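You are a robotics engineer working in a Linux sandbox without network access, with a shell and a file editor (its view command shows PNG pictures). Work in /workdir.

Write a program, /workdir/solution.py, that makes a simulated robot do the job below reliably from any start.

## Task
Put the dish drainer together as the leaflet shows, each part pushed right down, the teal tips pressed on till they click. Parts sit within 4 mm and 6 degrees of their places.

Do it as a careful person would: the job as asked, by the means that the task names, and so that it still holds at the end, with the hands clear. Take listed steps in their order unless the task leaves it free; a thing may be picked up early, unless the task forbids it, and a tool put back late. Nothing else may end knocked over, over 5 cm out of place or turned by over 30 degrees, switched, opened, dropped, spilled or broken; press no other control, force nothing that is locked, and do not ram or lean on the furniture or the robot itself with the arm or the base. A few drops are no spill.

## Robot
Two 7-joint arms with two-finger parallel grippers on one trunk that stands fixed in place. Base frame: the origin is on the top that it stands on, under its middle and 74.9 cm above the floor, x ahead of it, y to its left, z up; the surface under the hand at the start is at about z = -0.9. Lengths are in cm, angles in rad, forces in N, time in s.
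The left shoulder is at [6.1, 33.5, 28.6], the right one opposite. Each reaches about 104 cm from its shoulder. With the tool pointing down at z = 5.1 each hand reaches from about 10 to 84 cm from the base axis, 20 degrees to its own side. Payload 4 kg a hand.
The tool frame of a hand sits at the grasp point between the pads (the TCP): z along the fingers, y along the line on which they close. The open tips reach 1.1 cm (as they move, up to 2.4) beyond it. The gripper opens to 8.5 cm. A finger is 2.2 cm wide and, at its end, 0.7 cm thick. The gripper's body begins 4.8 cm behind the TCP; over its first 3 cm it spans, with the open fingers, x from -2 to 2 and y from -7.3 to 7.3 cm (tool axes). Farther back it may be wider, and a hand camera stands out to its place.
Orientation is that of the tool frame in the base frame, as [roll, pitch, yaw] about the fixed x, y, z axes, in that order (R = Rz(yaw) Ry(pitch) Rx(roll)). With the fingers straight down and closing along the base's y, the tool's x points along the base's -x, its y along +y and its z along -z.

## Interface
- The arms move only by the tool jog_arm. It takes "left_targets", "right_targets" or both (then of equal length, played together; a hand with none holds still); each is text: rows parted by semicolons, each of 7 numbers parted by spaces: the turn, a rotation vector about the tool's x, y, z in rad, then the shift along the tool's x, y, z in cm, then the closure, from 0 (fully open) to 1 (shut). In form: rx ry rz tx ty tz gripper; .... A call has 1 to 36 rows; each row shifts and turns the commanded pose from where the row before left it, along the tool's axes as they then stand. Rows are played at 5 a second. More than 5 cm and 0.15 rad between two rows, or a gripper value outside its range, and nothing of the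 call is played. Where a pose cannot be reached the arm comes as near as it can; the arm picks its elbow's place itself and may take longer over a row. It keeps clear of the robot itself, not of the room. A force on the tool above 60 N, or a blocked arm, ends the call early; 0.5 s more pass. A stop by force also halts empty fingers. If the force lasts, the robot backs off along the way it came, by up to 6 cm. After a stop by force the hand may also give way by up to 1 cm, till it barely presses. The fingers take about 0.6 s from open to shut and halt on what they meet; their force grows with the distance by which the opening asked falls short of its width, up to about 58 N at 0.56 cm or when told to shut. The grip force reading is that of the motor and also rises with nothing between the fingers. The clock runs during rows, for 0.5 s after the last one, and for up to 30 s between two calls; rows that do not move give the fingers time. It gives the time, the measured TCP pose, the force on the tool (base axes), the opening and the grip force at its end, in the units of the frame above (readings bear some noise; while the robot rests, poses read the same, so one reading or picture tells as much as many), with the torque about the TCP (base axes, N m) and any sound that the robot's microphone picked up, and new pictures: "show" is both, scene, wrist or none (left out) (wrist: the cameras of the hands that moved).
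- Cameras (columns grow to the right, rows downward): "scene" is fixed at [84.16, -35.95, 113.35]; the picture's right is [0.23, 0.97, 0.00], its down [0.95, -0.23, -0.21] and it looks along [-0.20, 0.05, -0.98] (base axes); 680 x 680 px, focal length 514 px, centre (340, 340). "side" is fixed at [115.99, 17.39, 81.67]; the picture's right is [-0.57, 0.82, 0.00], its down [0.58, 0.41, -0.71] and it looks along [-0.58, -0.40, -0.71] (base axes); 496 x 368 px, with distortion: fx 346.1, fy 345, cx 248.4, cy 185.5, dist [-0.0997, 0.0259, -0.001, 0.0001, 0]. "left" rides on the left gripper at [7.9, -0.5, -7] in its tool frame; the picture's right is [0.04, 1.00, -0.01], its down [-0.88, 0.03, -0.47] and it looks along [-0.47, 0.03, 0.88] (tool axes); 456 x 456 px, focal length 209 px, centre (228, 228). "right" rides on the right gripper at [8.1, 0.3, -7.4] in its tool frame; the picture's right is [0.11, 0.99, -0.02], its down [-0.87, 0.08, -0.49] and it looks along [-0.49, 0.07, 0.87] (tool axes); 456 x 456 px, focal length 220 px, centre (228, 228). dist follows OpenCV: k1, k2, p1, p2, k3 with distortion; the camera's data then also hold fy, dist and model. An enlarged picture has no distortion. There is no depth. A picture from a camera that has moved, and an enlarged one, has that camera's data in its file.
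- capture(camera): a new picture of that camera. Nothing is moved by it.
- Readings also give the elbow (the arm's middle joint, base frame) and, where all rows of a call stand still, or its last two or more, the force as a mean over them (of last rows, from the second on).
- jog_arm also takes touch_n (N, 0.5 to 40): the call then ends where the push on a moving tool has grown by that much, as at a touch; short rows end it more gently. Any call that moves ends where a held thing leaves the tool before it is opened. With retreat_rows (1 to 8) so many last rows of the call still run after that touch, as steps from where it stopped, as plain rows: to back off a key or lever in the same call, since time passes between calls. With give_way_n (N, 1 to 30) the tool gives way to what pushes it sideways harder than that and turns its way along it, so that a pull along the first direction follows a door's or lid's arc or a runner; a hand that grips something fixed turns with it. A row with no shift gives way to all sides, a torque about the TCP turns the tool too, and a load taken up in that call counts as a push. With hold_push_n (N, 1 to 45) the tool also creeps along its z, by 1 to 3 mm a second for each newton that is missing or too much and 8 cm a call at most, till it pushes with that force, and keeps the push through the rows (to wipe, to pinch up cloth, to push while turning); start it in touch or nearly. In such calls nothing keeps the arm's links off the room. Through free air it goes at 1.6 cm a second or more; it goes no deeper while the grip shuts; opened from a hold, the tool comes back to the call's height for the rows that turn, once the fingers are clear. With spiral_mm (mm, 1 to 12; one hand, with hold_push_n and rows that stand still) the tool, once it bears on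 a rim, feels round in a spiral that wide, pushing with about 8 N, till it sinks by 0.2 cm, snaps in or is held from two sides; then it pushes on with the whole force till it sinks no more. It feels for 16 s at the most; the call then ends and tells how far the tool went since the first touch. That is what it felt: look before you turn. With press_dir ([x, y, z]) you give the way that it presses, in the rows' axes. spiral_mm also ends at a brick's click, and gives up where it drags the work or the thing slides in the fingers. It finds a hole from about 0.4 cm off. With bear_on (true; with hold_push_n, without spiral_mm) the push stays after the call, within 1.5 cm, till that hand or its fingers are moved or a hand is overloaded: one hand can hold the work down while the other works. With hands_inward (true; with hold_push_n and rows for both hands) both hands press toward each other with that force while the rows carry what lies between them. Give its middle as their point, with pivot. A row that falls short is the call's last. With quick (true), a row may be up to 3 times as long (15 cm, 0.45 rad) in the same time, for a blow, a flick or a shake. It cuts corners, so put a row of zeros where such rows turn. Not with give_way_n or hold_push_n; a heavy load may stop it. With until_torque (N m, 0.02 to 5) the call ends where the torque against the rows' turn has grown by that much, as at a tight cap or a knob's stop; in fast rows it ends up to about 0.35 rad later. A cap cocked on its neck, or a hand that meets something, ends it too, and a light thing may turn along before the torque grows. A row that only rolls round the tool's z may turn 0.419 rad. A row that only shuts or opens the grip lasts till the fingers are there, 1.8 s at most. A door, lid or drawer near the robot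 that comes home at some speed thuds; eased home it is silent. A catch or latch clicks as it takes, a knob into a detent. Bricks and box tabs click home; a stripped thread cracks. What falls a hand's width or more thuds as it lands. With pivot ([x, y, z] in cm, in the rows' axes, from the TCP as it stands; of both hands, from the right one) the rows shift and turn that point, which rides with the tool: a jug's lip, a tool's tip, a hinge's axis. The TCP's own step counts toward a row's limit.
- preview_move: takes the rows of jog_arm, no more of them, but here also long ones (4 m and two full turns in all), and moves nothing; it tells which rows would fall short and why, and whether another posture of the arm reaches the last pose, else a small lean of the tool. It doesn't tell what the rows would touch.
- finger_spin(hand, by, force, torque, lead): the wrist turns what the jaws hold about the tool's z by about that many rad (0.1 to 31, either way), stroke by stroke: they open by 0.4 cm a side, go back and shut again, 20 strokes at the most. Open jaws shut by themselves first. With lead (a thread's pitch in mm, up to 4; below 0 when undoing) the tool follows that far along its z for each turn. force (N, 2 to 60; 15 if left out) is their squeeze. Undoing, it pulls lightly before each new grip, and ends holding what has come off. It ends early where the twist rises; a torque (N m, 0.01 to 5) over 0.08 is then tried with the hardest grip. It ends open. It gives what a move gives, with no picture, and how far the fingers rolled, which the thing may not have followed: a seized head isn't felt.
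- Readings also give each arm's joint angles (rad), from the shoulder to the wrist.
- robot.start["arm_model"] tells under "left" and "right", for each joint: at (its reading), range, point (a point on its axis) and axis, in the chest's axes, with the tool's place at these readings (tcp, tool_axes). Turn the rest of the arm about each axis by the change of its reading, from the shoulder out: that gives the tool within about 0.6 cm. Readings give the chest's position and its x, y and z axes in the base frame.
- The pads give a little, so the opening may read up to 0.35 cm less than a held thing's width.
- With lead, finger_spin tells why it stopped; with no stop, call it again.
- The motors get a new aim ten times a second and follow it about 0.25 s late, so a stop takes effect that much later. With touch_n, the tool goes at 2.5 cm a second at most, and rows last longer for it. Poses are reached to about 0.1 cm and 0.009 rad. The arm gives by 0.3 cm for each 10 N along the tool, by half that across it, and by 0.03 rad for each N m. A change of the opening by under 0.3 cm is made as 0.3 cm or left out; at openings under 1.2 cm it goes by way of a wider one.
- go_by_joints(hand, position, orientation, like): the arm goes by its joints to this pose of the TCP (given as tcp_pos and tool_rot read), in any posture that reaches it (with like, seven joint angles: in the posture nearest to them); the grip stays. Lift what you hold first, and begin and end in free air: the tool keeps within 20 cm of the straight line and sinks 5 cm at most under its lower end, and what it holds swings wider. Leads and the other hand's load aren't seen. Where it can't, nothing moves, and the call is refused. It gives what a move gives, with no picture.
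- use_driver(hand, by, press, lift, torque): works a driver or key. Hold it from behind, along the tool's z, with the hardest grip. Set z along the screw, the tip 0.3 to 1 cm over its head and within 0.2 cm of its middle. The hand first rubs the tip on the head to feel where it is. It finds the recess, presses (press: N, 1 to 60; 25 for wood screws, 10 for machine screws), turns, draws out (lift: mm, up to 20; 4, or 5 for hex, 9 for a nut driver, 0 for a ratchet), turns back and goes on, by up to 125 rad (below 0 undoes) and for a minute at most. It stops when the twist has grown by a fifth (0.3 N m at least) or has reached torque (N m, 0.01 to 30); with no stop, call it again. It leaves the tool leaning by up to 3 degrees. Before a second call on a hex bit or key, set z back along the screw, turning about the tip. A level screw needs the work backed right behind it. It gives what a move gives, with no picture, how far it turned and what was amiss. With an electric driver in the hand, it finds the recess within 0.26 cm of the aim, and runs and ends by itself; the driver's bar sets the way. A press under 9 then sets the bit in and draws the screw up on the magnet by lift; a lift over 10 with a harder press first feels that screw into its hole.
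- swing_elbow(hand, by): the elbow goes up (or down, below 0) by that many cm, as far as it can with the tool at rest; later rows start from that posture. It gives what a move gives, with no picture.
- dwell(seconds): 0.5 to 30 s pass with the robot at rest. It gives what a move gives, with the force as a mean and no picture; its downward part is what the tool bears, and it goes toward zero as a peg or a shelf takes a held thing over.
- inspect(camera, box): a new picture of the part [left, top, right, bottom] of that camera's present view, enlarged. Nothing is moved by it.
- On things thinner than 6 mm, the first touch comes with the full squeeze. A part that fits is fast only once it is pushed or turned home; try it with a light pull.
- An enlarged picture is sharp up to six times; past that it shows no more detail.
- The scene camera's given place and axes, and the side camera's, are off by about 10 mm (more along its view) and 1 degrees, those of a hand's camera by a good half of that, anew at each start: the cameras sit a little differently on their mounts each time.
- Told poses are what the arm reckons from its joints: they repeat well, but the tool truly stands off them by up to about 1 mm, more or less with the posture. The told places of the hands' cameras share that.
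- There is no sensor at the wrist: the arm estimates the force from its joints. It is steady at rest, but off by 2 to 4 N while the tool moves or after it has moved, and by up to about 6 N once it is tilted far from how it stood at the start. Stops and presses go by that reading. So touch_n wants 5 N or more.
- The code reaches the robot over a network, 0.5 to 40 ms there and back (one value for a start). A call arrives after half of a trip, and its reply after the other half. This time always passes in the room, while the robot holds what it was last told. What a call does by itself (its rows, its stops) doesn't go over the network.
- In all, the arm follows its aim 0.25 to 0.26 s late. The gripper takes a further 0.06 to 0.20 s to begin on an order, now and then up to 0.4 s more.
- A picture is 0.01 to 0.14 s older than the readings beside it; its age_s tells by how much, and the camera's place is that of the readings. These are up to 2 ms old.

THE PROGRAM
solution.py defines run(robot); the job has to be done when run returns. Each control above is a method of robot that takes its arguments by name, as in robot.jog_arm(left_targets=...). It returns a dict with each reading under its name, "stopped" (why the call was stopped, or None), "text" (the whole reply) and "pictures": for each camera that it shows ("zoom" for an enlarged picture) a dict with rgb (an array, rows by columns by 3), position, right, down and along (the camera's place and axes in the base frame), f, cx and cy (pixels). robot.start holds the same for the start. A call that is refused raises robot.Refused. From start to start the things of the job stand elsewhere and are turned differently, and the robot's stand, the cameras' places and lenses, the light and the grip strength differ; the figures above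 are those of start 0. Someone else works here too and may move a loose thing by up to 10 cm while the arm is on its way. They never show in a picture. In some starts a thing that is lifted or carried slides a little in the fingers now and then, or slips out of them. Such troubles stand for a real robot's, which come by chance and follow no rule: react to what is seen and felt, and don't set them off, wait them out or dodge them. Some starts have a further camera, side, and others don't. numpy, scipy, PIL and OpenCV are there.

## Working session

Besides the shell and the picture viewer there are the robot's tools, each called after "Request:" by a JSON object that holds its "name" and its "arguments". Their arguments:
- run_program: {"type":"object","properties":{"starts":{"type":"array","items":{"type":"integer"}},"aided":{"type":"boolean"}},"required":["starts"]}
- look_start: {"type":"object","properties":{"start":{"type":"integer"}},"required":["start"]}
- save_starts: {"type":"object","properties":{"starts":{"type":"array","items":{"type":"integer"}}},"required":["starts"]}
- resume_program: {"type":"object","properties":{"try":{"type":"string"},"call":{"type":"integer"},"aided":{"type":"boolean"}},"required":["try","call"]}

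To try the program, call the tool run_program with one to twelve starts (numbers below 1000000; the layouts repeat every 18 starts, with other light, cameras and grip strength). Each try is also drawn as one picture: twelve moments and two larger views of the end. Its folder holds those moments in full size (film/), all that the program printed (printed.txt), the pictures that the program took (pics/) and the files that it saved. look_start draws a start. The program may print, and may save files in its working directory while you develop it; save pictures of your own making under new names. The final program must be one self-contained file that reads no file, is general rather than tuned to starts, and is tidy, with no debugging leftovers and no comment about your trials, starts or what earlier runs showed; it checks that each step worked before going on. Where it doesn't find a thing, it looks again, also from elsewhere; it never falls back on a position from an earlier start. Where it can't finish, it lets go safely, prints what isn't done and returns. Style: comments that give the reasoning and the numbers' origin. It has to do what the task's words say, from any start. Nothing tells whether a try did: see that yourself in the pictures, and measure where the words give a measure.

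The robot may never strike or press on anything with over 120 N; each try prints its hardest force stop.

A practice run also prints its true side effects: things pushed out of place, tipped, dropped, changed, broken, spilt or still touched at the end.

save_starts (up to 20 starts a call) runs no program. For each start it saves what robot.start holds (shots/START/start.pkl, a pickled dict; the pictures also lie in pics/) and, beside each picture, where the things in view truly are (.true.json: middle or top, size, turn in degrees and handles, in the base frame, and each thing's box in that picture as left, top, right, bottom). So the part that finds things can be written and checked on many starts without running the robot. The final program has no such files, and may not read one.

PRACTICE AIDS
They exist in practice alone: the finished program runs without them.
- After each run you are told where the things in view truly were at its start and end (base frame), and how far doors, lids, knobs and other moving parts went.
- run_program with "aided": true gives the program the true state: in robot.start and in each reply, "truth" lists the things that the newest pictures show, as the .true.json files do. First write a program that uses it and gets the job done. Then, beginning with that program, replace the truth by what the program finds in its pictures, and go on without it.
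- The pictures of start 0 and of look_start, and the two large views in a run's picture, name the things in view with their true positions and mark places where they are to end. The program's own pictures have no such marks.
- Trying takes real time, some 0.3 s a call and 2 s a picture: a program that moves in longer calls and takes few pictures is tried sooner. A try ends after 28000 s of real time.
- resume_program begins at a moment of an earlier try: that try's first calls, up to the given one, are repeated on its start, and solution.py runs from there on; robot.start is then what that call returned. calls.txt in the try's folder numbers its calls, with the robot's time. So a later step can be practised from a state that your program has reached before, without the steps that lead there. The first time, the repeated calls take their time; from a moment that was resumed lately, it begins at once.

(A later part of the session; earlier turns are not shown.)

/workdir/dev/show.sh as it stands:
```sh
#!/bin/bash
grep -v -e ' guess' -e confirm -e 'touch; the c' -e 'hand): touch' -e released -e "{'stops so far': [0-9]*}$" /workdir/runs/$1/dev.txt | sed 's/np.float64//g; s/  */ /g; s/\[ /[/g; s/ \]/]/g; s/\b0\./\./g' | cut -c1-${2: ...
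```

Request:
{"name": "run_program", "arguments": {"starts": [9,7], "aided": true}}

```text
start 9: the program ran to its end; ended at 1978 s after 1597 calls; force stops 0; side effects: none; picture: runs/015_start9/film.png
truly, at the start (base frame, cm): drainer base middle [48.1, 2.8, 1.2], turned 89.0 degrees; tall black hoop middle [55.2, -17.9, 5.3], turned -128.0 degrees; tall black hoop middle [42.3, -24.3, 5.3], turned -60.0 degrees; tall black hoop middle [55.4, -25.2, 5.3], turned 72.0 degrees; low teal hoop middle [44.7, -32.0, 3.6], turned 74.0 degrees; low teal hoop middle [44.3, -19.5, 3.6], turned 116.0 degrees; low teal hoop middle [53.7, -29.7, 3.6], turned -88.0 degrees; black peg middle [59.9, 26.9, 4.7], turned -36.0 degrees; black peg middle [55.9, 27.4, 4.7], turned -116.0 degrees; black peg middle [52.5, 24.9, 4.7], turned -117.0 degrees; black peg middle [44.1, 28.8, 4.7], turned -12.0 degrees; cutlery holder middle [50.4, 37.6, 4.3], turned -103.0 degrees; black divider middle [61.8, 37.7, 5.3], turned 84.0 degrees; teal tip middle [60.4, 31.5, 1.0], turned 140.0 degrees; teal tip middle [55.7, 30.5, 1.0], turned -53.0 degrees; teal tip middle [53.0, 29.2, 1.0], turned 44.0 degrees
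truly, at the end (base frame, cm): drainer base middle [48.1, 2.8, 1.2], turned 88.0 degrees; tall black hoop middle [44.8, -9.7, 6.2], turned -91.0 degrees; tall black hoop middle [44.9, -4.2, 6.2], turned -91.0 degrees; tall black hoop middle [44.9, -7.0, 6.2], turned 89.0 degrees; low teal hoop middle [45.2, 4.0, 4.5], turned 89.0 degrees; low teal hoop middle [45.0, -1.5, 4.5], turned 89.0 degrees; low teal hoop middle [45.1, 1.3, 4.5], turned -91.0 degrees; black peg middle [60.2, 29.1, 0.7], turned 141.0 degrees; black peg middle [54.2, -9.2, 5.6], turned 174.0 degrees; black peg middle [54.4, -3.8, 5.6], turned 58.0 degrees; black peg middle [54.5, 1.6, 5.6], turned 43.0 degrees; cutlery holder middle [45.4, 12.7, 5.2], turned -92.0 degrees; black divider middle [45.4, 12.7, 6.6], turned -92.0 degrees; teal tip middle [56.8, 19.7, 0.4], turned 45.0 degrees; teal tip middle [54.2, -9.2, 10.3], turned 21.0 degrees; teal tip middle [54.4, -3.8, 10.3], turned -48.0 degrees
Trying anew, as practice drop.
Trying anew, as the left arm stopped in row 4 (left hand): the held thing left the tool; the commanded pose is now the measured one.
Trying anew, as the left arm stopped in row 1 (left hand): the held thing left the tool; the commanded pose is now the measured one.
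Trying anew, as the left arm stopped in row 1 (left hand): the held thing left the tool; the commanded pose is now the measured one.
Trying anew, as practice drop.
Trying anew, as practice drop.
Trying anew, as the peg is no longer where it was.
Trying anew, as practice drop.
Trying anew, as the hand met something on its way down to the peg.
Trying anew, as no peg was found that can be taken.
Trying anew, as no peg was found that can be taken.
Trying anew, as skipped.
Trying anew, as skipped.
Trying anew, as skipped.
Trying anew, as skipped.
Trying anew, as skipped.
Trying anew, as skipped.
Trying anew, as skipped.
Trying anew, as skipped.
Trying anew, as practice drop.
Trying anew, as practice drop.
Trying anew, as a tip near the tip has been moved.
Trying anew, as practice drop.
Not fitted: 1 x peg, 1 x tip

start 7: the program ran to its end; ended at 2732 s after 2108 calls; force stops 0; side effects: none; picture: runs/015_start7/film.png
truly, at the start (base frame, cm): drainer base middle [40.5, -18.2, 0.9], turned 79.0 degrees; tall black hoop middle [40.9, -60.6, 4.8], turned -33.0 degrees; tall black hoop middle [43.4, -55.1, 4.8], turned -95.0 degrees; tall black hoop middle [41.7, -50.2, 4.8], turned -126.0 degrees; low teal hoop middle [50.6, -60.8, 3.2], turned 75.0 degrees; low teal hoop middle [51.9, -54.9, 3.2], turned 19.0 degrees; low teal hoop middle [51.9, -49.0, 3.2], turned -148.0 degrees; black peg middle [62.4, -1.3, 4.3], turned 36.0 degrees; black peg middle [57.8, -0.2, 4.3], turned -62.0 degrees; black peg middle [54.6, 1.9, 4.3], turned -96.0 degrees; black peg middle [48.6, 2.0, 4.3], turned 177.0 degrees; cutlery holder middle [55.2, 11.5, 3.9], turned 48.0 degrees; black divider middle [65.5, 10.4, 4.9], turned 82.0 degrees; teal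 tip middle [61.8, 4.1, 0.7], turned -122.0 degrees; teal tip middle [57.3, 2.7, 0.7], turned 143.0 degrees; teal tip middle [53.3, 6.4, 0.7], turned -106.0 degrees
truly, at the end (base frame, cm): drainer base middle [40.5, -18.2, 0.9], turned 79.0 degrees; tall black hoop middle [35.9, -26.9, 5.7], turned 79.0 degrees; tall black hoop middle [35.3, -29.5, 5.7], turned -101.0 degrees; tall black hoop middle [36.4, -24.3, 5.7], turned -101.0 degrees; low teal hoop middle [37.9, -16.5, 4.1], turned 79.0 degrees; low teal hoop middle [36.9, -21.7, 4.1], turned 79.0 degrees; low teal hoop middle [37.4, -19.1, 4.1], turned -101.0 degrees; black peg middle [45.4, -25.4, 5.2], turned 37.0 degrees; black peg middle [44.4, -30.5, 5.2], turned -101.0 degrees; black peg middle [63.4, -19.6, 0.0], turned -11.0 degrees; black peg middle [46.4, -20.3, 5.2], turned 66.0 degrees; cutlery holder middle [39.6, -8.4, 4.7], turned -101.0 degrees; black divider middle [40.1, 21.9, -0.4], turned -179.0 degrees; teal tip middle [44.4, -30.5, 9.6], turned 154.0 degrees; teal tip middle [45.5, -25.4, 9.6], turned 2.0 degrees; teal tip middle [62.7, -14.6, 0.2], turned 117.0 degrees
Trying anew, as practice drop.
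Trying anew, as the divider is no longer where it was.
Trying anew, as the divider is no longer where it was.
Trying anew, as practice drop.
Trying anew, as the divider is no longer where it was.
Trying anew, as the divider is no longer where it was.
Trying anew, as the divider is no longer where it was.
Trying anew, as the divider is no longer where it was.
Trying anew, as the divider is no longer where it was.
Trying anew, as the divider is no longer where it was.
Trying anew, as practice drop.
Trying anew, as practice drop.
Trying anew, as practice drop.
Trying anew, as practice drop.
Trying anew, as the peg is no longer where it was.
Trying anew, as the peg is no longer where it was.
Trying anew, as the peg is no longer where it was.
Trying anew, as no peg was found that can be taken.
Trying anew, as the peg is no longer where it was.
Trying anew, as the peg is no longer where it was.
Trying anew, as the peg is no longer where it was.
Trying anew, as the peg is no longer where it was.
Trying anew, as the peg is no longer where it was.
Trying anew, as practice drop.
Trying anew, as practice drop.
Trying anew, as practice drop.
Not fitted: 1 x divider, 1 x peg, 1 x tip
```

```bash
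cd /workdir && cat > dev/ev.sh <<'EOF'
#!/bin/bash
# events of a run from time $2 to $3, without the routine lines
bash /workdir/dev/show.sh $1 400 | awk -v a=${2:-0} -v b=${3:-1e9} '$1>=a && $1<=b' | grep -v -e ' lock ' -e ' CAL' -e ' push ' -e ' sight ' -e 'pre-grasp \(1\|\.[6-9]\)' -e '> jog_arm.* touch' -e 'CHECK \(1\|\.[6-9]\)' -e ' fallen ' -e 'missing {}' -e 'practice drop' -e thud -e go_by -e SWING | sed -E 's/(\.[0-9][0-9])[0-9]+/\1/g; s/([0-9][0-9]\.[0-9])[0-9]/\1/g; s/black |teal //g' | cut -c1-${W:-130}
EOF
bash dev/ev.sh 015_start9 330
```

```text
 330.5 #288 === PLAN 5 tall hoop right cost .1 at [55.2 -17.7 .08] lean .00 .00 open 2.4 [. . .74]
 340.0 #296 gripped .76 of .79 [-.7, -.5, .3] [-.01 .04 .02]
 354.5 #309 touch -.04 [-.00 -.00 -.04] [-.2, .8, -.5]
 363.7 #320 === PLAN 6 holder left cost .0 at [50.4 37.5 .05] lean .00 .00 open 7.1 [. . .52]
 386.9 #332 gripped 5.52 of 5.50 [.0, 2.5, 3.0] [-.02 -.10 .01]
 394.8 #338 DROPPED at [48.1 26.6 20.]
 412.8 #364 SEARCH [48.1, 26.6] 169 20
 412.8 #364 gone? peg .11 503 [44.0 28.7 .08]
 412.8 #364 gone? tip .17 304 [47.4 32.9 .08]
 412.8 #364 gone? tip .22 260 [53.0 29.1 .07]
 412.8 #364 FOUND peg .96 453 [48.4 20.6 .10] up [-. 1. -.]
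 412.8 #365 TRUTH [('peg', [44.0, 19.5, .2], 90, 106.0)]
 412.8 #365 === PLAN 6 holder left cost .0 at [49.9 33.0 .00] lean .00 .00 open 7.1 [. . .52]
 443.4 #375 gripped 5.52 of 5.50 [.1, 2.0, 2.6] [-.04 -.02 -.06]
 446.4 #377 TROUBLE the left arm stopped in row 4 (left hand): the held thing left the tool; the commanded pose is now the measure
 446.7 #378 > jog_arm {} stopped in row 1 (left hand): the held thing left the tool; the commanded pose is now the {}
 446.7 #378 TROUBLE the left arm stopped in row 1 (left hand): the held thing left the tool; the commanded pose is now the measure
 446.7 #378 DROPPED at [49.8 33.1 20.1]
 464.9 #404 SEARCH [49.8, 33.0] 191 20
 464.9 #405 TRUTH [('peg', [44.0, 19.5, .2], 90, 106.0)]
 464.9 #405 === PLAN 6 holder left cost .0 at [51.5 34.1 .00] lean .00 .00 open 7.1 [. . .52]
 489.9 #416 gripped 5.52 of 5.50 [.5, .4, 4.0] [.04 -.06 .00]
 507.7 #429 touch -.10 [.03 -.00 -.09] [-.7, 1.6, 3.4]
 517.1 #440 === PLAN 7 divider left cost .3 at [61.7 37.6 .07] lean .00 .00 open 2.0 [. . 1.03]
 530.4 #450 gripped .4 of .39 [.6, .5, 3.9] [.02 -.02 .00]
 532.3 #452 > jog_arm {} stopped in row 1 (left hand): the held thing left the tool; the commanded pose is now the {}
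 532.3 #452 TROUBLE the left arm stopped in row 1 (left hand): the held thing left the tool; the commanded pose is now the measure
 532.3 #452 DROPPED at [61.6 37.7 14.2]
 552.1 #479 SEARCH [61.6, 37.6] 226 20
 552.1 #480 TRUTH [('peg', [44.0, 19.5, .2], 90, 106.0)]
 552.1 #480 === PLAN 7 divider left cost .5 at [61.8 37.5 .18] lean .07 .00 open 2.0 [. . 1.03]
 573.3 #490 gripped .4 of .39 [.9, 2.0, 2.0] [-.01 -.01 .11]
 581.5 #497 SLID ((.98), 196) 108.8 118.0
 589.7 #503 touch 7.36 [.04 -. 7.36] [-.8, .8, 2.3]
 615.9 #525 === PLAN 8 peg left cost .1 at [52.4 24.7 .08] lean .00 .00 open 2.8 [. . 1.15]
 630.7 #535 gripped 1.15 of 1.18 [1.5, .0, 3.3] [-.00 -.01 .06]
 638.2 #541 DROPPED at [53.0 13.4 20.7]
 655.8 #567 SEARCH [53.0, 13.4] 261 20
 682.7 #592 SEARCH [48.0, 2.69] 281 20
 709.5 #617 SEARCH [54.3, 32.9] 301 20
 734.5 #642 SEARCH [79.0, 13.4] 321 20
 734.5 #642 FOUND peg .85 33 [60.0 27.3 7.59] up [-. .32 -.94]
 734.5 #643 TRUTH [('peg', [52.7, 25.9, 1.3], 100, 165.0), ('peg', [44.0, 19.5, .2], 90, 106.0)]
 734.5 #643 === PLAN 8 peg left cost .1 at [56.2 27.3 .07] lean .00 .00 open 2.8 [. . 1.15]
 756.2 #653 gripped 1.15 of 1.18 [-.1, 2.0, 3.0] [-.03 .05 -.03]
 771.5 #666 touch .06 [.02 -.05 .06] [-.9, .9, 2.5]
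 781.3 #677 === PLAN 9 peg left cost 4.8 at [59.9 26.6 .07] lean .00 .00 open 2.8 [. . 1.15]
 793.3 #686 gripped 1.15 of 1.18 [-.9, .1, 2.7] [.03 -.03 -.08]
 800.9 #692 DROPPED at [58.4 18.4 20.6]
 820.9 #718 SEARCH [58.4, 18.4] 356 20
 820.9 #718 gone? peg .26 432 [60.0 27.3 7.59]
 820.9 #718 FOUND peg .98 458 [59.0 24.6 .52] up [. 1. -.]
 820.9 #718 FOUND peg .94 414 [51.7 21.4 1.99] up [. .98 -.18]
 820.9 #719 TRUTH [('peg', [60.7, 29.0, .7], 90, 159.0), ('peg', [52.7, 25.9, 1.3], 100, 165.0), ('peg', [44.0, 19.5, .2], 90, 106
 820.9 #719 === PLAN 9 peg left cost 6.7 at [51.7 21.4 1.99] lean .81 .94 open 2.8 [.82 . 2.17]
 853.0 #730 gripped 1.15 of 1.18 [-1.5, 1.5, 9.9] [-.10 .07 .03]
 872.5 #744 touch -.02 [.13 -.02 -.01] [1.9, 1.9, 3.9]
 881.9 #755 === PLAN 10 peg left cost 12.9 at [59.0 24.6 .52] lean .63 .94 open 1.8 [.82 . 2.17]
 889.8 #757 pre-grasp .26 138 [.04 -.01 -.] [. -. .01]
 889.8 #757 TROUBLE the peg is no longer where it was
 907.4 #783 SEARCH [60.7, 28.9] 389 20
 907.4 #784 TRUTH [('peg', [60.0, 29.0, .7], 90, -39.0), ('peg', [44.0, 19.5, .2], 90, 106.0)]
 914.0 #786 SPOT left [36. 50.7 -.47] .12
 914.0 #786 RELAY True
 914.0 #786 RELAY True
 914.0 #786 === PLAN 10 peg left cost 6.9 at [48.3 20.6 .11] lean .63 .63 open 2.2 [.82 . 2.17]
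 934.5 #796 gripped 1.12 of 1.18 [-.3, 2.1, 6.4] [.20 -.00 .04]
 942.5 #802 DROPPED at [42.1 33.8 14.9]
 955.6 #827 SEARCH [40.1, 29.8] 412 20
 955.6 #827 FOUND peg .96 406 [30.6 41.4 .13] up [-. 1. .]
 955.6 #828 TRUTH [('peg', [60.0, 29.0, .7], 90, -39.0), ('peg', [28.1, 37.6, .2], 90, -33.0)]
 955.6 #828 === PLAN 10 peg right cost 15.8 at [30.6 41.4 .13] lean .94 .63 open 2.8 [-.82 . 2.17]
 979.6 #833 > jog_arm {'touch_n': 9.0} stopped in row 21 (right hand): the arm was blocked; the commanded pose is now the measure 
 980.6 #834 > jog_arm {'touch_n': 9.0} stopped in row 3 (right hand): the arm was blocked (hand on something outside); the comman 
 982.3 #835 > jog_arm {'touch_n': 9.0} stopped in row 6 (right hand): the arm was blocked (hand on something outside); the comman 
 982.3 #835 TROUBLE the hand met something on its way down to the peg
1006.8 #863 SEARCH [28.1, 37.6] 433 20
1006.8 #864 TRUTH [('peg', [60.0, 29.0, .7], 90, -39.0), ('peg', [28.1, 37.6, .2], 90, -33.0)]
1009.5 #866 SPOT left [36. 50.7 -.47] .12
1024.7 #870 SPOT right [34. -45.2 -.47] .2
1024.7 #870 RELAY False
1039.1 #873 SPOT left [36. 50.7 -.47] .12
1039.1 #873 RELAY True
1039.1 #873 === PLAN 10 peg left cost 4.1 at [30.6 41.3 .14] lean .16 .16 open 2.8 [.82 . 2.17]
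1056.2 #883 gripped 1.12 of 1.18 [.2, 1.6, 3.2] [.02 .07 .23]
1073.4 #889 set down -.23
1094.2 #919 SEARCH [31.4, 50.6] 458 20
1094.2 #920 TRUTH [('peg', [60.0, 29.0, .7], 90, -39.0), ('peg', [35.9, 50.7, .2], 90, 90.0)]
1094.2 #920 === PLAN 10 peg left cost 4.4 at [31.3 50.6 .30] lean .78 .79 open 2.8 [.82 . 2.17]
1113.7 #931 gripped 1.12 of 1.18 [.3, .5, 2.3] [.25 .09 .12]
1132.0 #944 touch -.03 [.13 .05 -.02] [1.5, 1.0, 2.3]
1152.3 #958 SPOT left [36. 50.7 -.54] .12
1168.4 #962 SPOT right [34. -45.2 -.54] .17
1168.4 #962 RELAY False
1168.4 #962 TROUBLE no peg was found that can be taken
1195.7 #988 SEARCH [57.2, 25.1] 492 20
1195.7 #989 TRUTH [('peg', [60.0, 29.0, .7], 90, -39.0)]
1205.2 #991 SPOT left [36. 50.6 -.52] .12
1219.8 #994 SPOT right [34. -45.3 -.52] .17
1219.8 #994 RELAY False
1219.8 #994 TROUBLE no peg was found that can be taken
1248.2 #1020 SEARCH [57.1, 25.2] 514 20
1248.2 #1021 TRUTH [('peg', [60.0, 29.0, .7], 90, -39.0)]
1248.2 #1021 TROUBLE skipped
1248.2 #1021 TROUBLE skipped
1248.2 #1021 TROUBLE skipped
1248.2 #1021 TROUBLE skipped
1248.2 #1021 TROUBLE skipped
1248.2 #1021 TROUBLE skipped
1248.2 #1021 TROUBLE skipped
1248.2 #1021 TROUBLE skipped
1248.2 #1021 FAILED a peg could not be fitted
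1248.2 #1021 === PLAN 12 tip left cost .3 at [46.8 40.2 .01] lean .00 .00 open 3.3 [. . 1.84]
1273.5 #1031 gripped 1.68 of 1.67 [-.3, 1.6, .8] [.06 .01 -.06]
1281.7 #1037 DROPPED at [48.5 28.6 15.0]
1299.7 #1063 SEARCH [48.4, 28.6] 536 20
1327.7 #1088 SEARCH [47.9, 2.62] 556 20
1360.0 #1113 SEARCH [74.4, 28.6] 576 20
1386.7 #1138 SEARCH [61.4, 51.1] 596 20
1386.7 #1138 FOUND tip .73 33 [47.7 27.8 .85] up [-. 1. .]
1386.7 #1139 TRUTH [('peg', [60.0, 29.0, .7], 90, -39.0)]
1386.7 #1139 === PLAN 12 tip left cost .8 at [56.3 30.4 -.00] lean .00 .00 open 3.3 [. . 2.14]
1418.1 #1149 gripped 1.63 of 1.67 [-.1, 1.8, 2.1] [.05 .01 .00]
1431.8 #1162 touch .47 [.16 -.10 .47] [-.3, 1.4, 2.0]
1434.9 #1164 > jog_arm {'hold_push_n': 20, 'press_dir': [-.01, .02, .99]} {'heard': 'snap'}
1441.2 #1173 === PLAN 13 tip left cost 7.6 at [57.7 29.1 -.01] lean .47 .47 open 2.7 [. . 2.34]
1459.7 #1183 gripped 1.63 of 1.67 [-.2, 1.2, 2.7] [.02 .02 -.00]
1468.5 #1189 DROPPED at [54.3 3.89 15.3]
1488.1 #1215 SEARCH [55.2, 4.40] 631 20
1488.1 #1215 FOUND tip .82 262 [64.8 16.9 .36] up [. 1. -.]
1488.1 #1216 TRUTH [('peg', [60.1, 28.9, .7], 90, -39.0), ('tip', [64.1, 17.7, .4], 90, -135.0)]
1488.1 #1216 === PLAN 13 tip left cost 4.8 at [64.8 16.9 .36] lean .79 .79 open 3.3 [-.65 . 1.99]
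1520.6 #1221 swung .5 [-.25 .63 -.29 1.94 -1.52 .39 2.26] [.03 .00 .05]
1531.3 #1229 gripped 1.6 of 1.67 [-.4, 2.1, 4.7] [-.07 -.05 .15]
1540.6 #1235 SLID ((.82), 70) 29.5 30.4
1547.8 #1241 touch .32 [.08 -.09 .32] [-.1, .5, 1.8]
1550.8 #1243 > jog_arm {'hold_push_n': 20, 'press_dir': [.72, .00, .68]} {'heard': 'snap'}
1557.2 #1252 === PLAN 14 tip left cost 10.7 at [60.0 31.1 -.00] lean .63 .63 open 2.3 [. . 2.34]
1566.3 #1256 TROUBLE a tip near the tip has been moved
1587.9 #1282 SEARCH [60.0, 31.1] 664 20
1587.9 #1282 gone? tip .5 191 [47.7 27.8 .85]
1615.6 #1307 SEARCH [48.0, 2.69] 684 20
1650.2 #1332 SEARCH [86.0, 31.1] 704 20
1668.7 #1357 SEARCH [73.0, 53.6] 724 20
1688.3 #1382 SEARCH [47.0, 53.6] 744 20
1707.3 #1407 SEARCH [34.0, 31.1] 764 20
1707.3 #1407 FOUND tip .86 256 [47.8 28.7 1.44] up [-. .67 -.73]
1707.3 #1408 TRUTH [('peg', [60.1, 28.9, .7], 90, -39.0)]
1707.3 #1408 === PLAN 14 tip left cost 12.9 at [60.1 31.3 -.00] lean .47 .47 open 2.3 [. . 2.34]
1739.0 #1418 gripped 1.6 of 1.67 [-.6, 1.4, 2.8] [.01 .07 .05]
1746.4 #1422 swung .3 [.80 .54 .29 1.80 .40 .53 -1.20] [-.03 -.02 .00]
1750.4 #1425 DROPPED at [54.7 6.41 15.2]
1769.0 #1451 SEARCH [55.5, 6.93] 786 20
1769.0 #1451 FOUND tip .77 192 [57.4 19.0 .39] up [-. 1. -.]
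1769.0 #1452 TRUTH [('peg', [60.1, 28.9, .7], 90, -39.0), ('tip', [56.8, 19.7, .4], 90, 45.0)]
1784.5 #1454 SPOT left [36. 50.7 -.43] .12
1784.5 #1454 RELAY True
1784.5 #1454 RELAY True
1784.5 #1454 === PLAN 14 tip left cost .9 at [47.8 28.7 1.44] lean .05 .05 open 3.3 [. . 1.80]
1804.2 #1465 gripped 1.63 of 1.67 [.9, .3, 6.1] [.13 .05 .18]
1819.9 #1471 set down -.44
1840.7 #1501 SEARCH [36.4, 50.8] 809 20
1840.7 #1501 gone? tip .48 430 [36.4 50.8 1.17]
1840.7 #1501 FOUND tip .83 397 [37.8 51.7 .40] up [-. 1. -.]
1840.7 #1502 TRUTH [('peg', [60.2, 29.1, .7], 90, 141.0), ('tip', [56.8, 19.7, .4], 90, 45.0)]
1846.2 #1504 SPOT left [34. 40.7 -.43] .19
1852.2 #1507 SPOT right [34. -45.2 -.43] .18
1852.2 #1507 RELAY False
1858.4 #1510 SPOT left [34. 40.7 -.43] .19
1858.4 #1510 RELAY True
1858.4 #1510 === PLAN 14 tip left cost 1.1 at [37.8 51.7 .40] lean .16 .16 open 3.3 [. . 2.14]
1874.0 #1520 gripped 1.6 of 1.67 [.1, 2.5, 2.8] [-.12 -.02 .31]
1890.6 #1526 set down -.33
1914.5 #1556 SEARCH [33.9, 39.8] 834 20
1914.5 #1557 TRUTH [('peg', [60.2, 29.1, .7], 90, 141.0), ('tip', [56.8, 19.7, .4], 90, 45.0)]
1914.5 #1557 === PLAN 14 tip left cost 4.5 at [34.0 39.6 .52] lean .63 .94 open 3.3 [. . 2.34]
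1937.5 #1569 gripped 1.6 of 1.67 [-1.6, 1.3, 6.0] [.16 -.01 .13]
1953.9 #1582 touch .67 [.11 -.00 .67] [-1.7, 2.7, 4.5]
1958.4 #1585 > jog_arm {'hold_push_n': 20, 'press_dir': [-.77, .04, .63]} {'heard': 'snap'}
1978.2 #1597 real 2391 s; calls 1974 s of which pictures 282 s (866)
```

```bash
cd /workdir && W=112 bash dev/ev.sh 015_start7 340 | grep -v -e gripped -e ' touch ' -e 'no longer' -e SPOT -e swung | awk '$3=="TRUTH"{k=$0; sub(/^ *[0-9.]+ #[0-9]+/,"",k); if(k==p)next; p=k} {print}' | sed 's/=== PLAN//; s/ open.*//' 
```

```text
 369.0 #319  6 holder left cost .1 at [55.2 11.4 -.08] lean .00 .00
 401.9 #338 DROPPED at [41.2 -6.23 19.1]
 423.2 #364 SEARCH [41.2, -6.23] 169 20
 423.2 #364 FOUND holder .76 980 [41.3 3.77 2.78] up [-.98 -.19 .00]
 423.2 #365 TRUTH [('cutlery holder', [41.7, 7.7, 2.8], 90, -5.0)]
 423.2 #365  6 holder left cost 7.1 at [41.3 3.77 2.78] lean .95 .63
 491.1 #386 SLID ((.28), 464) -73.8 41.0
 513.5 #403  7 divider left cost .4 at [65.6 10.2 -.05] lean .05 .00
 520.3 #406 pre-grasp .29 182 [.08 -.02 .00] [. .00 .01]
 542.6 #432 SEARCH [65.3, 10.2] 202 20
 542.6 #432 gone? divider .26 461 [65.7 10.2 -.04]
 542.6 #432 FOUND divider .87 596 [65.9 10.5 2.14] up [-.00 -.97 -.20]
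 542.6 #433 TRUTH [('divider', [61.2, 11.6, 1.1], 102, 78.0)]
 542.6 #433  7 divider right cost 6.5 at [65.9 10.5 2.14] lean .99 .79
 577.6 #438 pre-grasp .55 186 [.00 .03 .00] [-. -.00 .00]
 582.8 #441 pre-grasp .49 187 [-.01 .02 .02] [-.00 -.00 .00]
 607.7 #470 SEARCH [61.2, 11.5] 224 20
 607.7 #471  7 divider right cost 9.6 at [65.9 10.5 2.17] lean 1.00 .79
 624.8 #475 pre-grasp .56 186 [-.00 .09 .00] [-. -.00 .00]
 629.9 #478 pre-grasp .51 186 [-.00 .04 .02] [-.00 -.00 .00]
 642.1 #487 DROPPED at [53.6 9.41 14.7]
 662.3 #513 SEARCH [58.5, 8.34] 246 20
 662.3 #513 gone? peg .23 450 [55.3 1.72 -.05]
 662.3 #513 FOUND peg .97 403 [55.2 3.24 .44] up [. .99 .13]
 705.9 #539 SEARCH [40.4, -18.2] 266 20
 746.9 #565 SEARCH [84.5, 8.34] 286 20
 778.8 #590 SEARCH [71.5, 30.8] 306 20
 806.8 #615 SEARCH [45.5, 30.8] 326 20
 833.1 #640 SEARCH [32.5, 8.34] 346 20
 867.4 #666 SEARCH [71.5, -14.1] 366 20
 894.7 #691 SEARCH [46.8, -54.8] 386 20
 894.7 #691 FOUND divider .71 85 [73.6 25.2 8.34] up [-.19 -.54 -.81]
 894.7 #692 TRUTH [('peg', [56.7, -.8, 1.0], 82, -140.0), ('divider', [60.2, 10.9, 1.0], 101, 76.0)]
 914.9 #695 RELAY True
 914.9 #695  7 divider left cost 2.2 at [73.6 25.2 8.34] lean .23 .23
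 926.9 #699 pre-grasp .04 195 [-.00 -.01 .] [. . .00]
 944.5 #724 SEARCH [76.3, 26.2] 408 20
 944.5 #724 gone? divider .02 631 [73.6 25.2 8.34]
 944.5 #724 FOUND divider .87 484 [64.8 9.66 2.00] up [-.00 .98 -.19]
 944.5 #725  7 divider right cost 6.5 at [64.8 9.66 2.00] lean .98 .79
 970.4 #729 pre-grasp .45 188 [-.01 -.00 .] [. -. -.00]
 991.2 #755 SEARCH [60.1, 10.8] 429 20
 991.2 #756  7 divider right cost 9.5 at [64.9 9.62 1.99] lean .98 .79
1007.8 #760 pre-grasp .43 188 [-.02 .03 .] [-. . .00]
1030.1 #787 SEARCH [60.1, 10.8] 450 20
1030.1 #788  7 divider right cost 12.5 at [64.9 9.62 1.99] lean .98 .79
1046.7 #792 pre-grasp .46 188 [-.04 .03 .] [-. . .00]
1066.9 #818 SEARCH [60.2, 10.8] 471 20
1066.9 #819  7 divider right cost 15.5 at [64.9 9.61 1.98] lean .98 .79
1083.5 #823 pre-grasp .41 188 [-.07 .02 -.00] [. . .00]
1104.0 #849 SEARCH [60.1, 10.8] 492 20
1111.2 #852 RELAY True
1111.2 #852  7 divider left cost 2.1 at [64.9 9.61 1.98] lean .20 .00
1149.0 #869 set down -.25
1168.6 #899 SEARCH [40.0, 26.8] 515 20
1168.6 #900 TRUTH [('peg', [56.7, -.8, 1.0], 82, -140.0), ('divider', [40.1, 21.9, -.4], 90, -179.0)]
1168.6 #900  7 divider left cost 5.3 at [40.1 26.8 -.08] lean .78 .79
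1185.4 #907 pre-grasp .22 184 [.00 .01 -.00] [-.00 -. -.00]
1185.4 #907 FAILED a divider could not be fitted
1210.6 #936 SEARCH [40.1, 21.8] 537 20
1210.6 #937  8 peg right cost .0 at [58.7 -1.08 -.09] lean .00 .00
1238.3 #953 DROPPED at [45.8 -27.8 19.8]
1256.6 #979 SEARCH [45.8, -27.8] 559 20
1256.6 #980  8 peg right cost .0 at [47.3 -24.5 -.06] lean .00 .00
1302.4 #1016  9 peg right cost .1 at [63.3 -2.09 -.08] lean .00 .00
1323.4 #1031 DROPPED at [54.3 -13.7 19.8]
1344.2 #1058 SEARCH [54.3, -13.7] 594 20
1344.2 #1059 TRUTH [('peg', [56.6, -.8, 1.0], 82, -140.0), ('divider', [40.1, 21.9, -.4], 90, -179.0)]
1344.2 #1059  9 peg right cost .0 at [57.1 -9.66 -.08] lean .00 .00
1397.2 #1097  10 peg left cost .2 at [49.4 1.02 -.10] lean .00 .00
1428.5 #1115 DROPPED at [47.9 -9.69 19.7]
1451.6 #1141 SEARCH [47.9, -9.72] 629 20
1451.6 #1141 gone? tip .0 189 [51.0 4.43 -.13]
1451.6 #1141 FOUND peg .85 416 [52.1 -.97 .36] up [-. .98 .17]
1491.3 #1166 SEARCH [40.5, -18.2] 649 20
1528.2 #1192 SEARCH [57.8, 6.00] 669 20
1528.2 #1193 TRUTH [('peg', [56.6, -.8, 1.0], 82, -140.0), ('peg', [47.7, -.7, 1.2], 80, 88.0), ('divider', [40.
1528.2 #1193  10 peg right cost 4.1 at [51.9 -1.07 .37] lean .65 .79
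1586.1 #1232  11 peg right cost 4.9 at [55.1 3.26 .41] lean .65 .79
1614.3 #1250 DROPPED at [56.6 -5.59 16.7]
1635.1 #1277 SEARCH [56.6, -2.94] 704 20
1663.2 #1302 SEARCH [40.4, -18.1] 724 20
1663.2 #1302 FOUND peg .8 109 [19.9 .05 1.19] up [. .67 .73]
1663.2 #1303 TRUTH [('peg', [63.2, -19.5, .0], 90, -10.0), ('divider', [40.1, 21.9, -.4], 90, -179.0)]
1663.2 #1303  11 peg left cost 9.4 at [19.9 .05 1.19] lean .49 .31
1695.7 #1309 pre-grasp .26 134 [-.00 .03 -.00] [. -.00 -.01]
1721.9 #1336 SEARCH [22.7, -.74] 745 20
1721.9 #1336 BASE LOST .68
1721.9 #1336 base refound .68 [.08 .02 -.01] -.00
1721.9 #1336 gone? peg .12 513 [19.9 .09 1.19]
1721.9 #1336 FOUND peg 1.0 32 [38.8 17.3 .27] up [. .67 .73]
1721.9 #1337  11 peg left cost 1.7 at [38.8 17.3 .27] lean .11 .63
1749.1 #1341 pre-grasp .01 134 [.00 -.01 .] [-. -. -.00]
1766.7 #1367 SEARCH [35.8, 17.6] 766 20
1766.7 #1367 gone? peg .02 471 [38.8 17.3 .27]
1789.5 #1392 SEARCH [58.3, 6.42] 786 20
1818.0 #1418 SEARCH [40.6, -18.1] 806 20
1818.0 #1418 FOUND peg .87 68 [20.3 1.12 1.46] up [. .67 .74]
1818.0 #1419  11 peg left cost 8.0 at [20.3 1.12 1.46] lean .63 .16
1846.8 #1424 pre-grasp .29 134 [-.00 .00 -.] [. -. -.00]
1863.6 #1450 SEARCH [23.1, .22] 827 20
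1863.6 #1450 gone? peg .14 488 [20.3 1.12 1.46]
1884.5 #1459 RELAY False
1884.5 #1459 TROUBLE no peg was found that can be taken
1908.8 #1485 SEARCH [34.7, -16.8] 849 20
1908.8 #1485 gone? peg .24 266 [34.7 -16.8 -.07]
1939.0 #1511 SEARCH [58.2, 6.32] 869 20
1967.7 #1537 SEARCH [60.7, -16.8] 889 20
1995.8 #1563 SEARCH [47.7, 5.61] 909 20
2021.8 #1588 SEARCH [21.7, 5.61] 929 20
2021.8 #1588 FOUND peg .94 52 [1.17 -16. 2.29] up [. .83 .54]
2021.8 #1589  11 peg right cost 12.3 at [1.17 -16. 2.29] lean .52 .47
2046.2 #1595 pre-grasp .02 136 [.00 -.00 -.] [-. -. .]
2069.9 #1623 SEARCH [40.3, -18.2] 950 20
2069.9 #1624  11 peg right cost 12.7 at [1.17 -16.0 2.29] lean .52 .47
2098.0 #1631 pre-grasp .0 137 [. . .] [. . .]
2116.0 #1657 SEARCH [40.4, -18.2] 971 20
2116.0 #1658  11 peg right cost 12.7 at [1.17 -16.0 2.29] lean .41 .63
2138.8 #1665 pre-grasp .0 139 [. . .] [-. -. .]
2157.0 #1691 SEARCH [40.4, -18.1] 992 20
2157.0 #1692  11 peg right cost 12.8 at [1.17 -16.0 2.29] lean .37 .63
2181.8 #1698 pre-grasp .0 146 [. . .] [. -. -.]
2201.5 #1724 SEARCH [40.5, -18.2] 1013 20
2201.5 #1725  11 peg right cost 12.8 at [1.17 -16.0 2.29] lean .52 .47
2222.2 #1731 pre-grasp .04 136 [-.01 .00 .] [-. . -.00]
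2222.2 #1731 FAILED a peg could not be fitted
2241.9 #1758 SEARCH [40.5, -18.1] 1034 20
2241.9 #1759  12 tip right cost .8 at [54.4 5.32 -.16] lean .00 .00
2280.2 #1776 DROPPED at [47.5 -19.4 14.3]
2304.9 #1803 SEARCH [47.6, -19.4] 1056 20
2340.9 #1829 SEARCH [58.3, 6.27] 1076 20
2374.8 #1855 SEARCH [73.6, -19.4] 1096 20
2374.8 #1855 FOUND tip .8 190 [61.9 -15.0 .27] up [. 1. .]
2374.8 #1856 TRUTH [('peg', [63.4, -19.6, .0], 90, -11.0), ('divider', [40.1, 21.9, -.4], 90, -179.0), ('tip', [
2374.8 #1856  12 tip right cost .9 at [63.1 3.43 -.15] lean .00 .00
2425.2 #1884 > jog_arm {'hold_push_n': 26, 'press_dir': [.04, -.01, .99]} {'heard': 'snap'}
2431.6 #1893  13 tip right cost 1.1 at [58.6 1.82 -.15] lean .00 .00
2456.3 #1908 DROPPED at [53.7 -8.1 14.4]
2481.6 #1935 SEARCH [53.7, -8.11] 1131 20
2481.6 #1936  13 tip right cost .1 at [54.8 -6.31 -.45] lean .00 .00
2539.3 #1963 > jog_arm {'hold_push_n': 31, 'press_dir': [.03, -.01, .99]} {'heard': 'snap'}
2545.9 #1972  14 tip left cost 2.5 at [60.5 14.6 -.14] lean .31 .31
2587.6 #1991 DROPPED at [54.2 -1.18 14.9]
2610.5 #2017 SEARCH [53.6, -.73] 1165 20
2637.1 #2042 SEARCH [40.4, -18.2] 1185 20
2665.8 #2067 SEARCH [79.6, -.73] 1205 20
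2665.8 #2067 FOUND tip .82 185 [62.2 9.96 .71] up [-. 1. -.]
2665.8 #2068  14 tip left cost 5.0 at [62.2 9.96 .71] lean .79 .79
2713.5 #2096 > jog_arm {'hold_push_n': 26, 'press_dir': [.68, .01, .73]} {'heard': 'snap'}
2731.7 #2108 real 3172 s; calls 2542 s of which pictures 413 s (1237)
```

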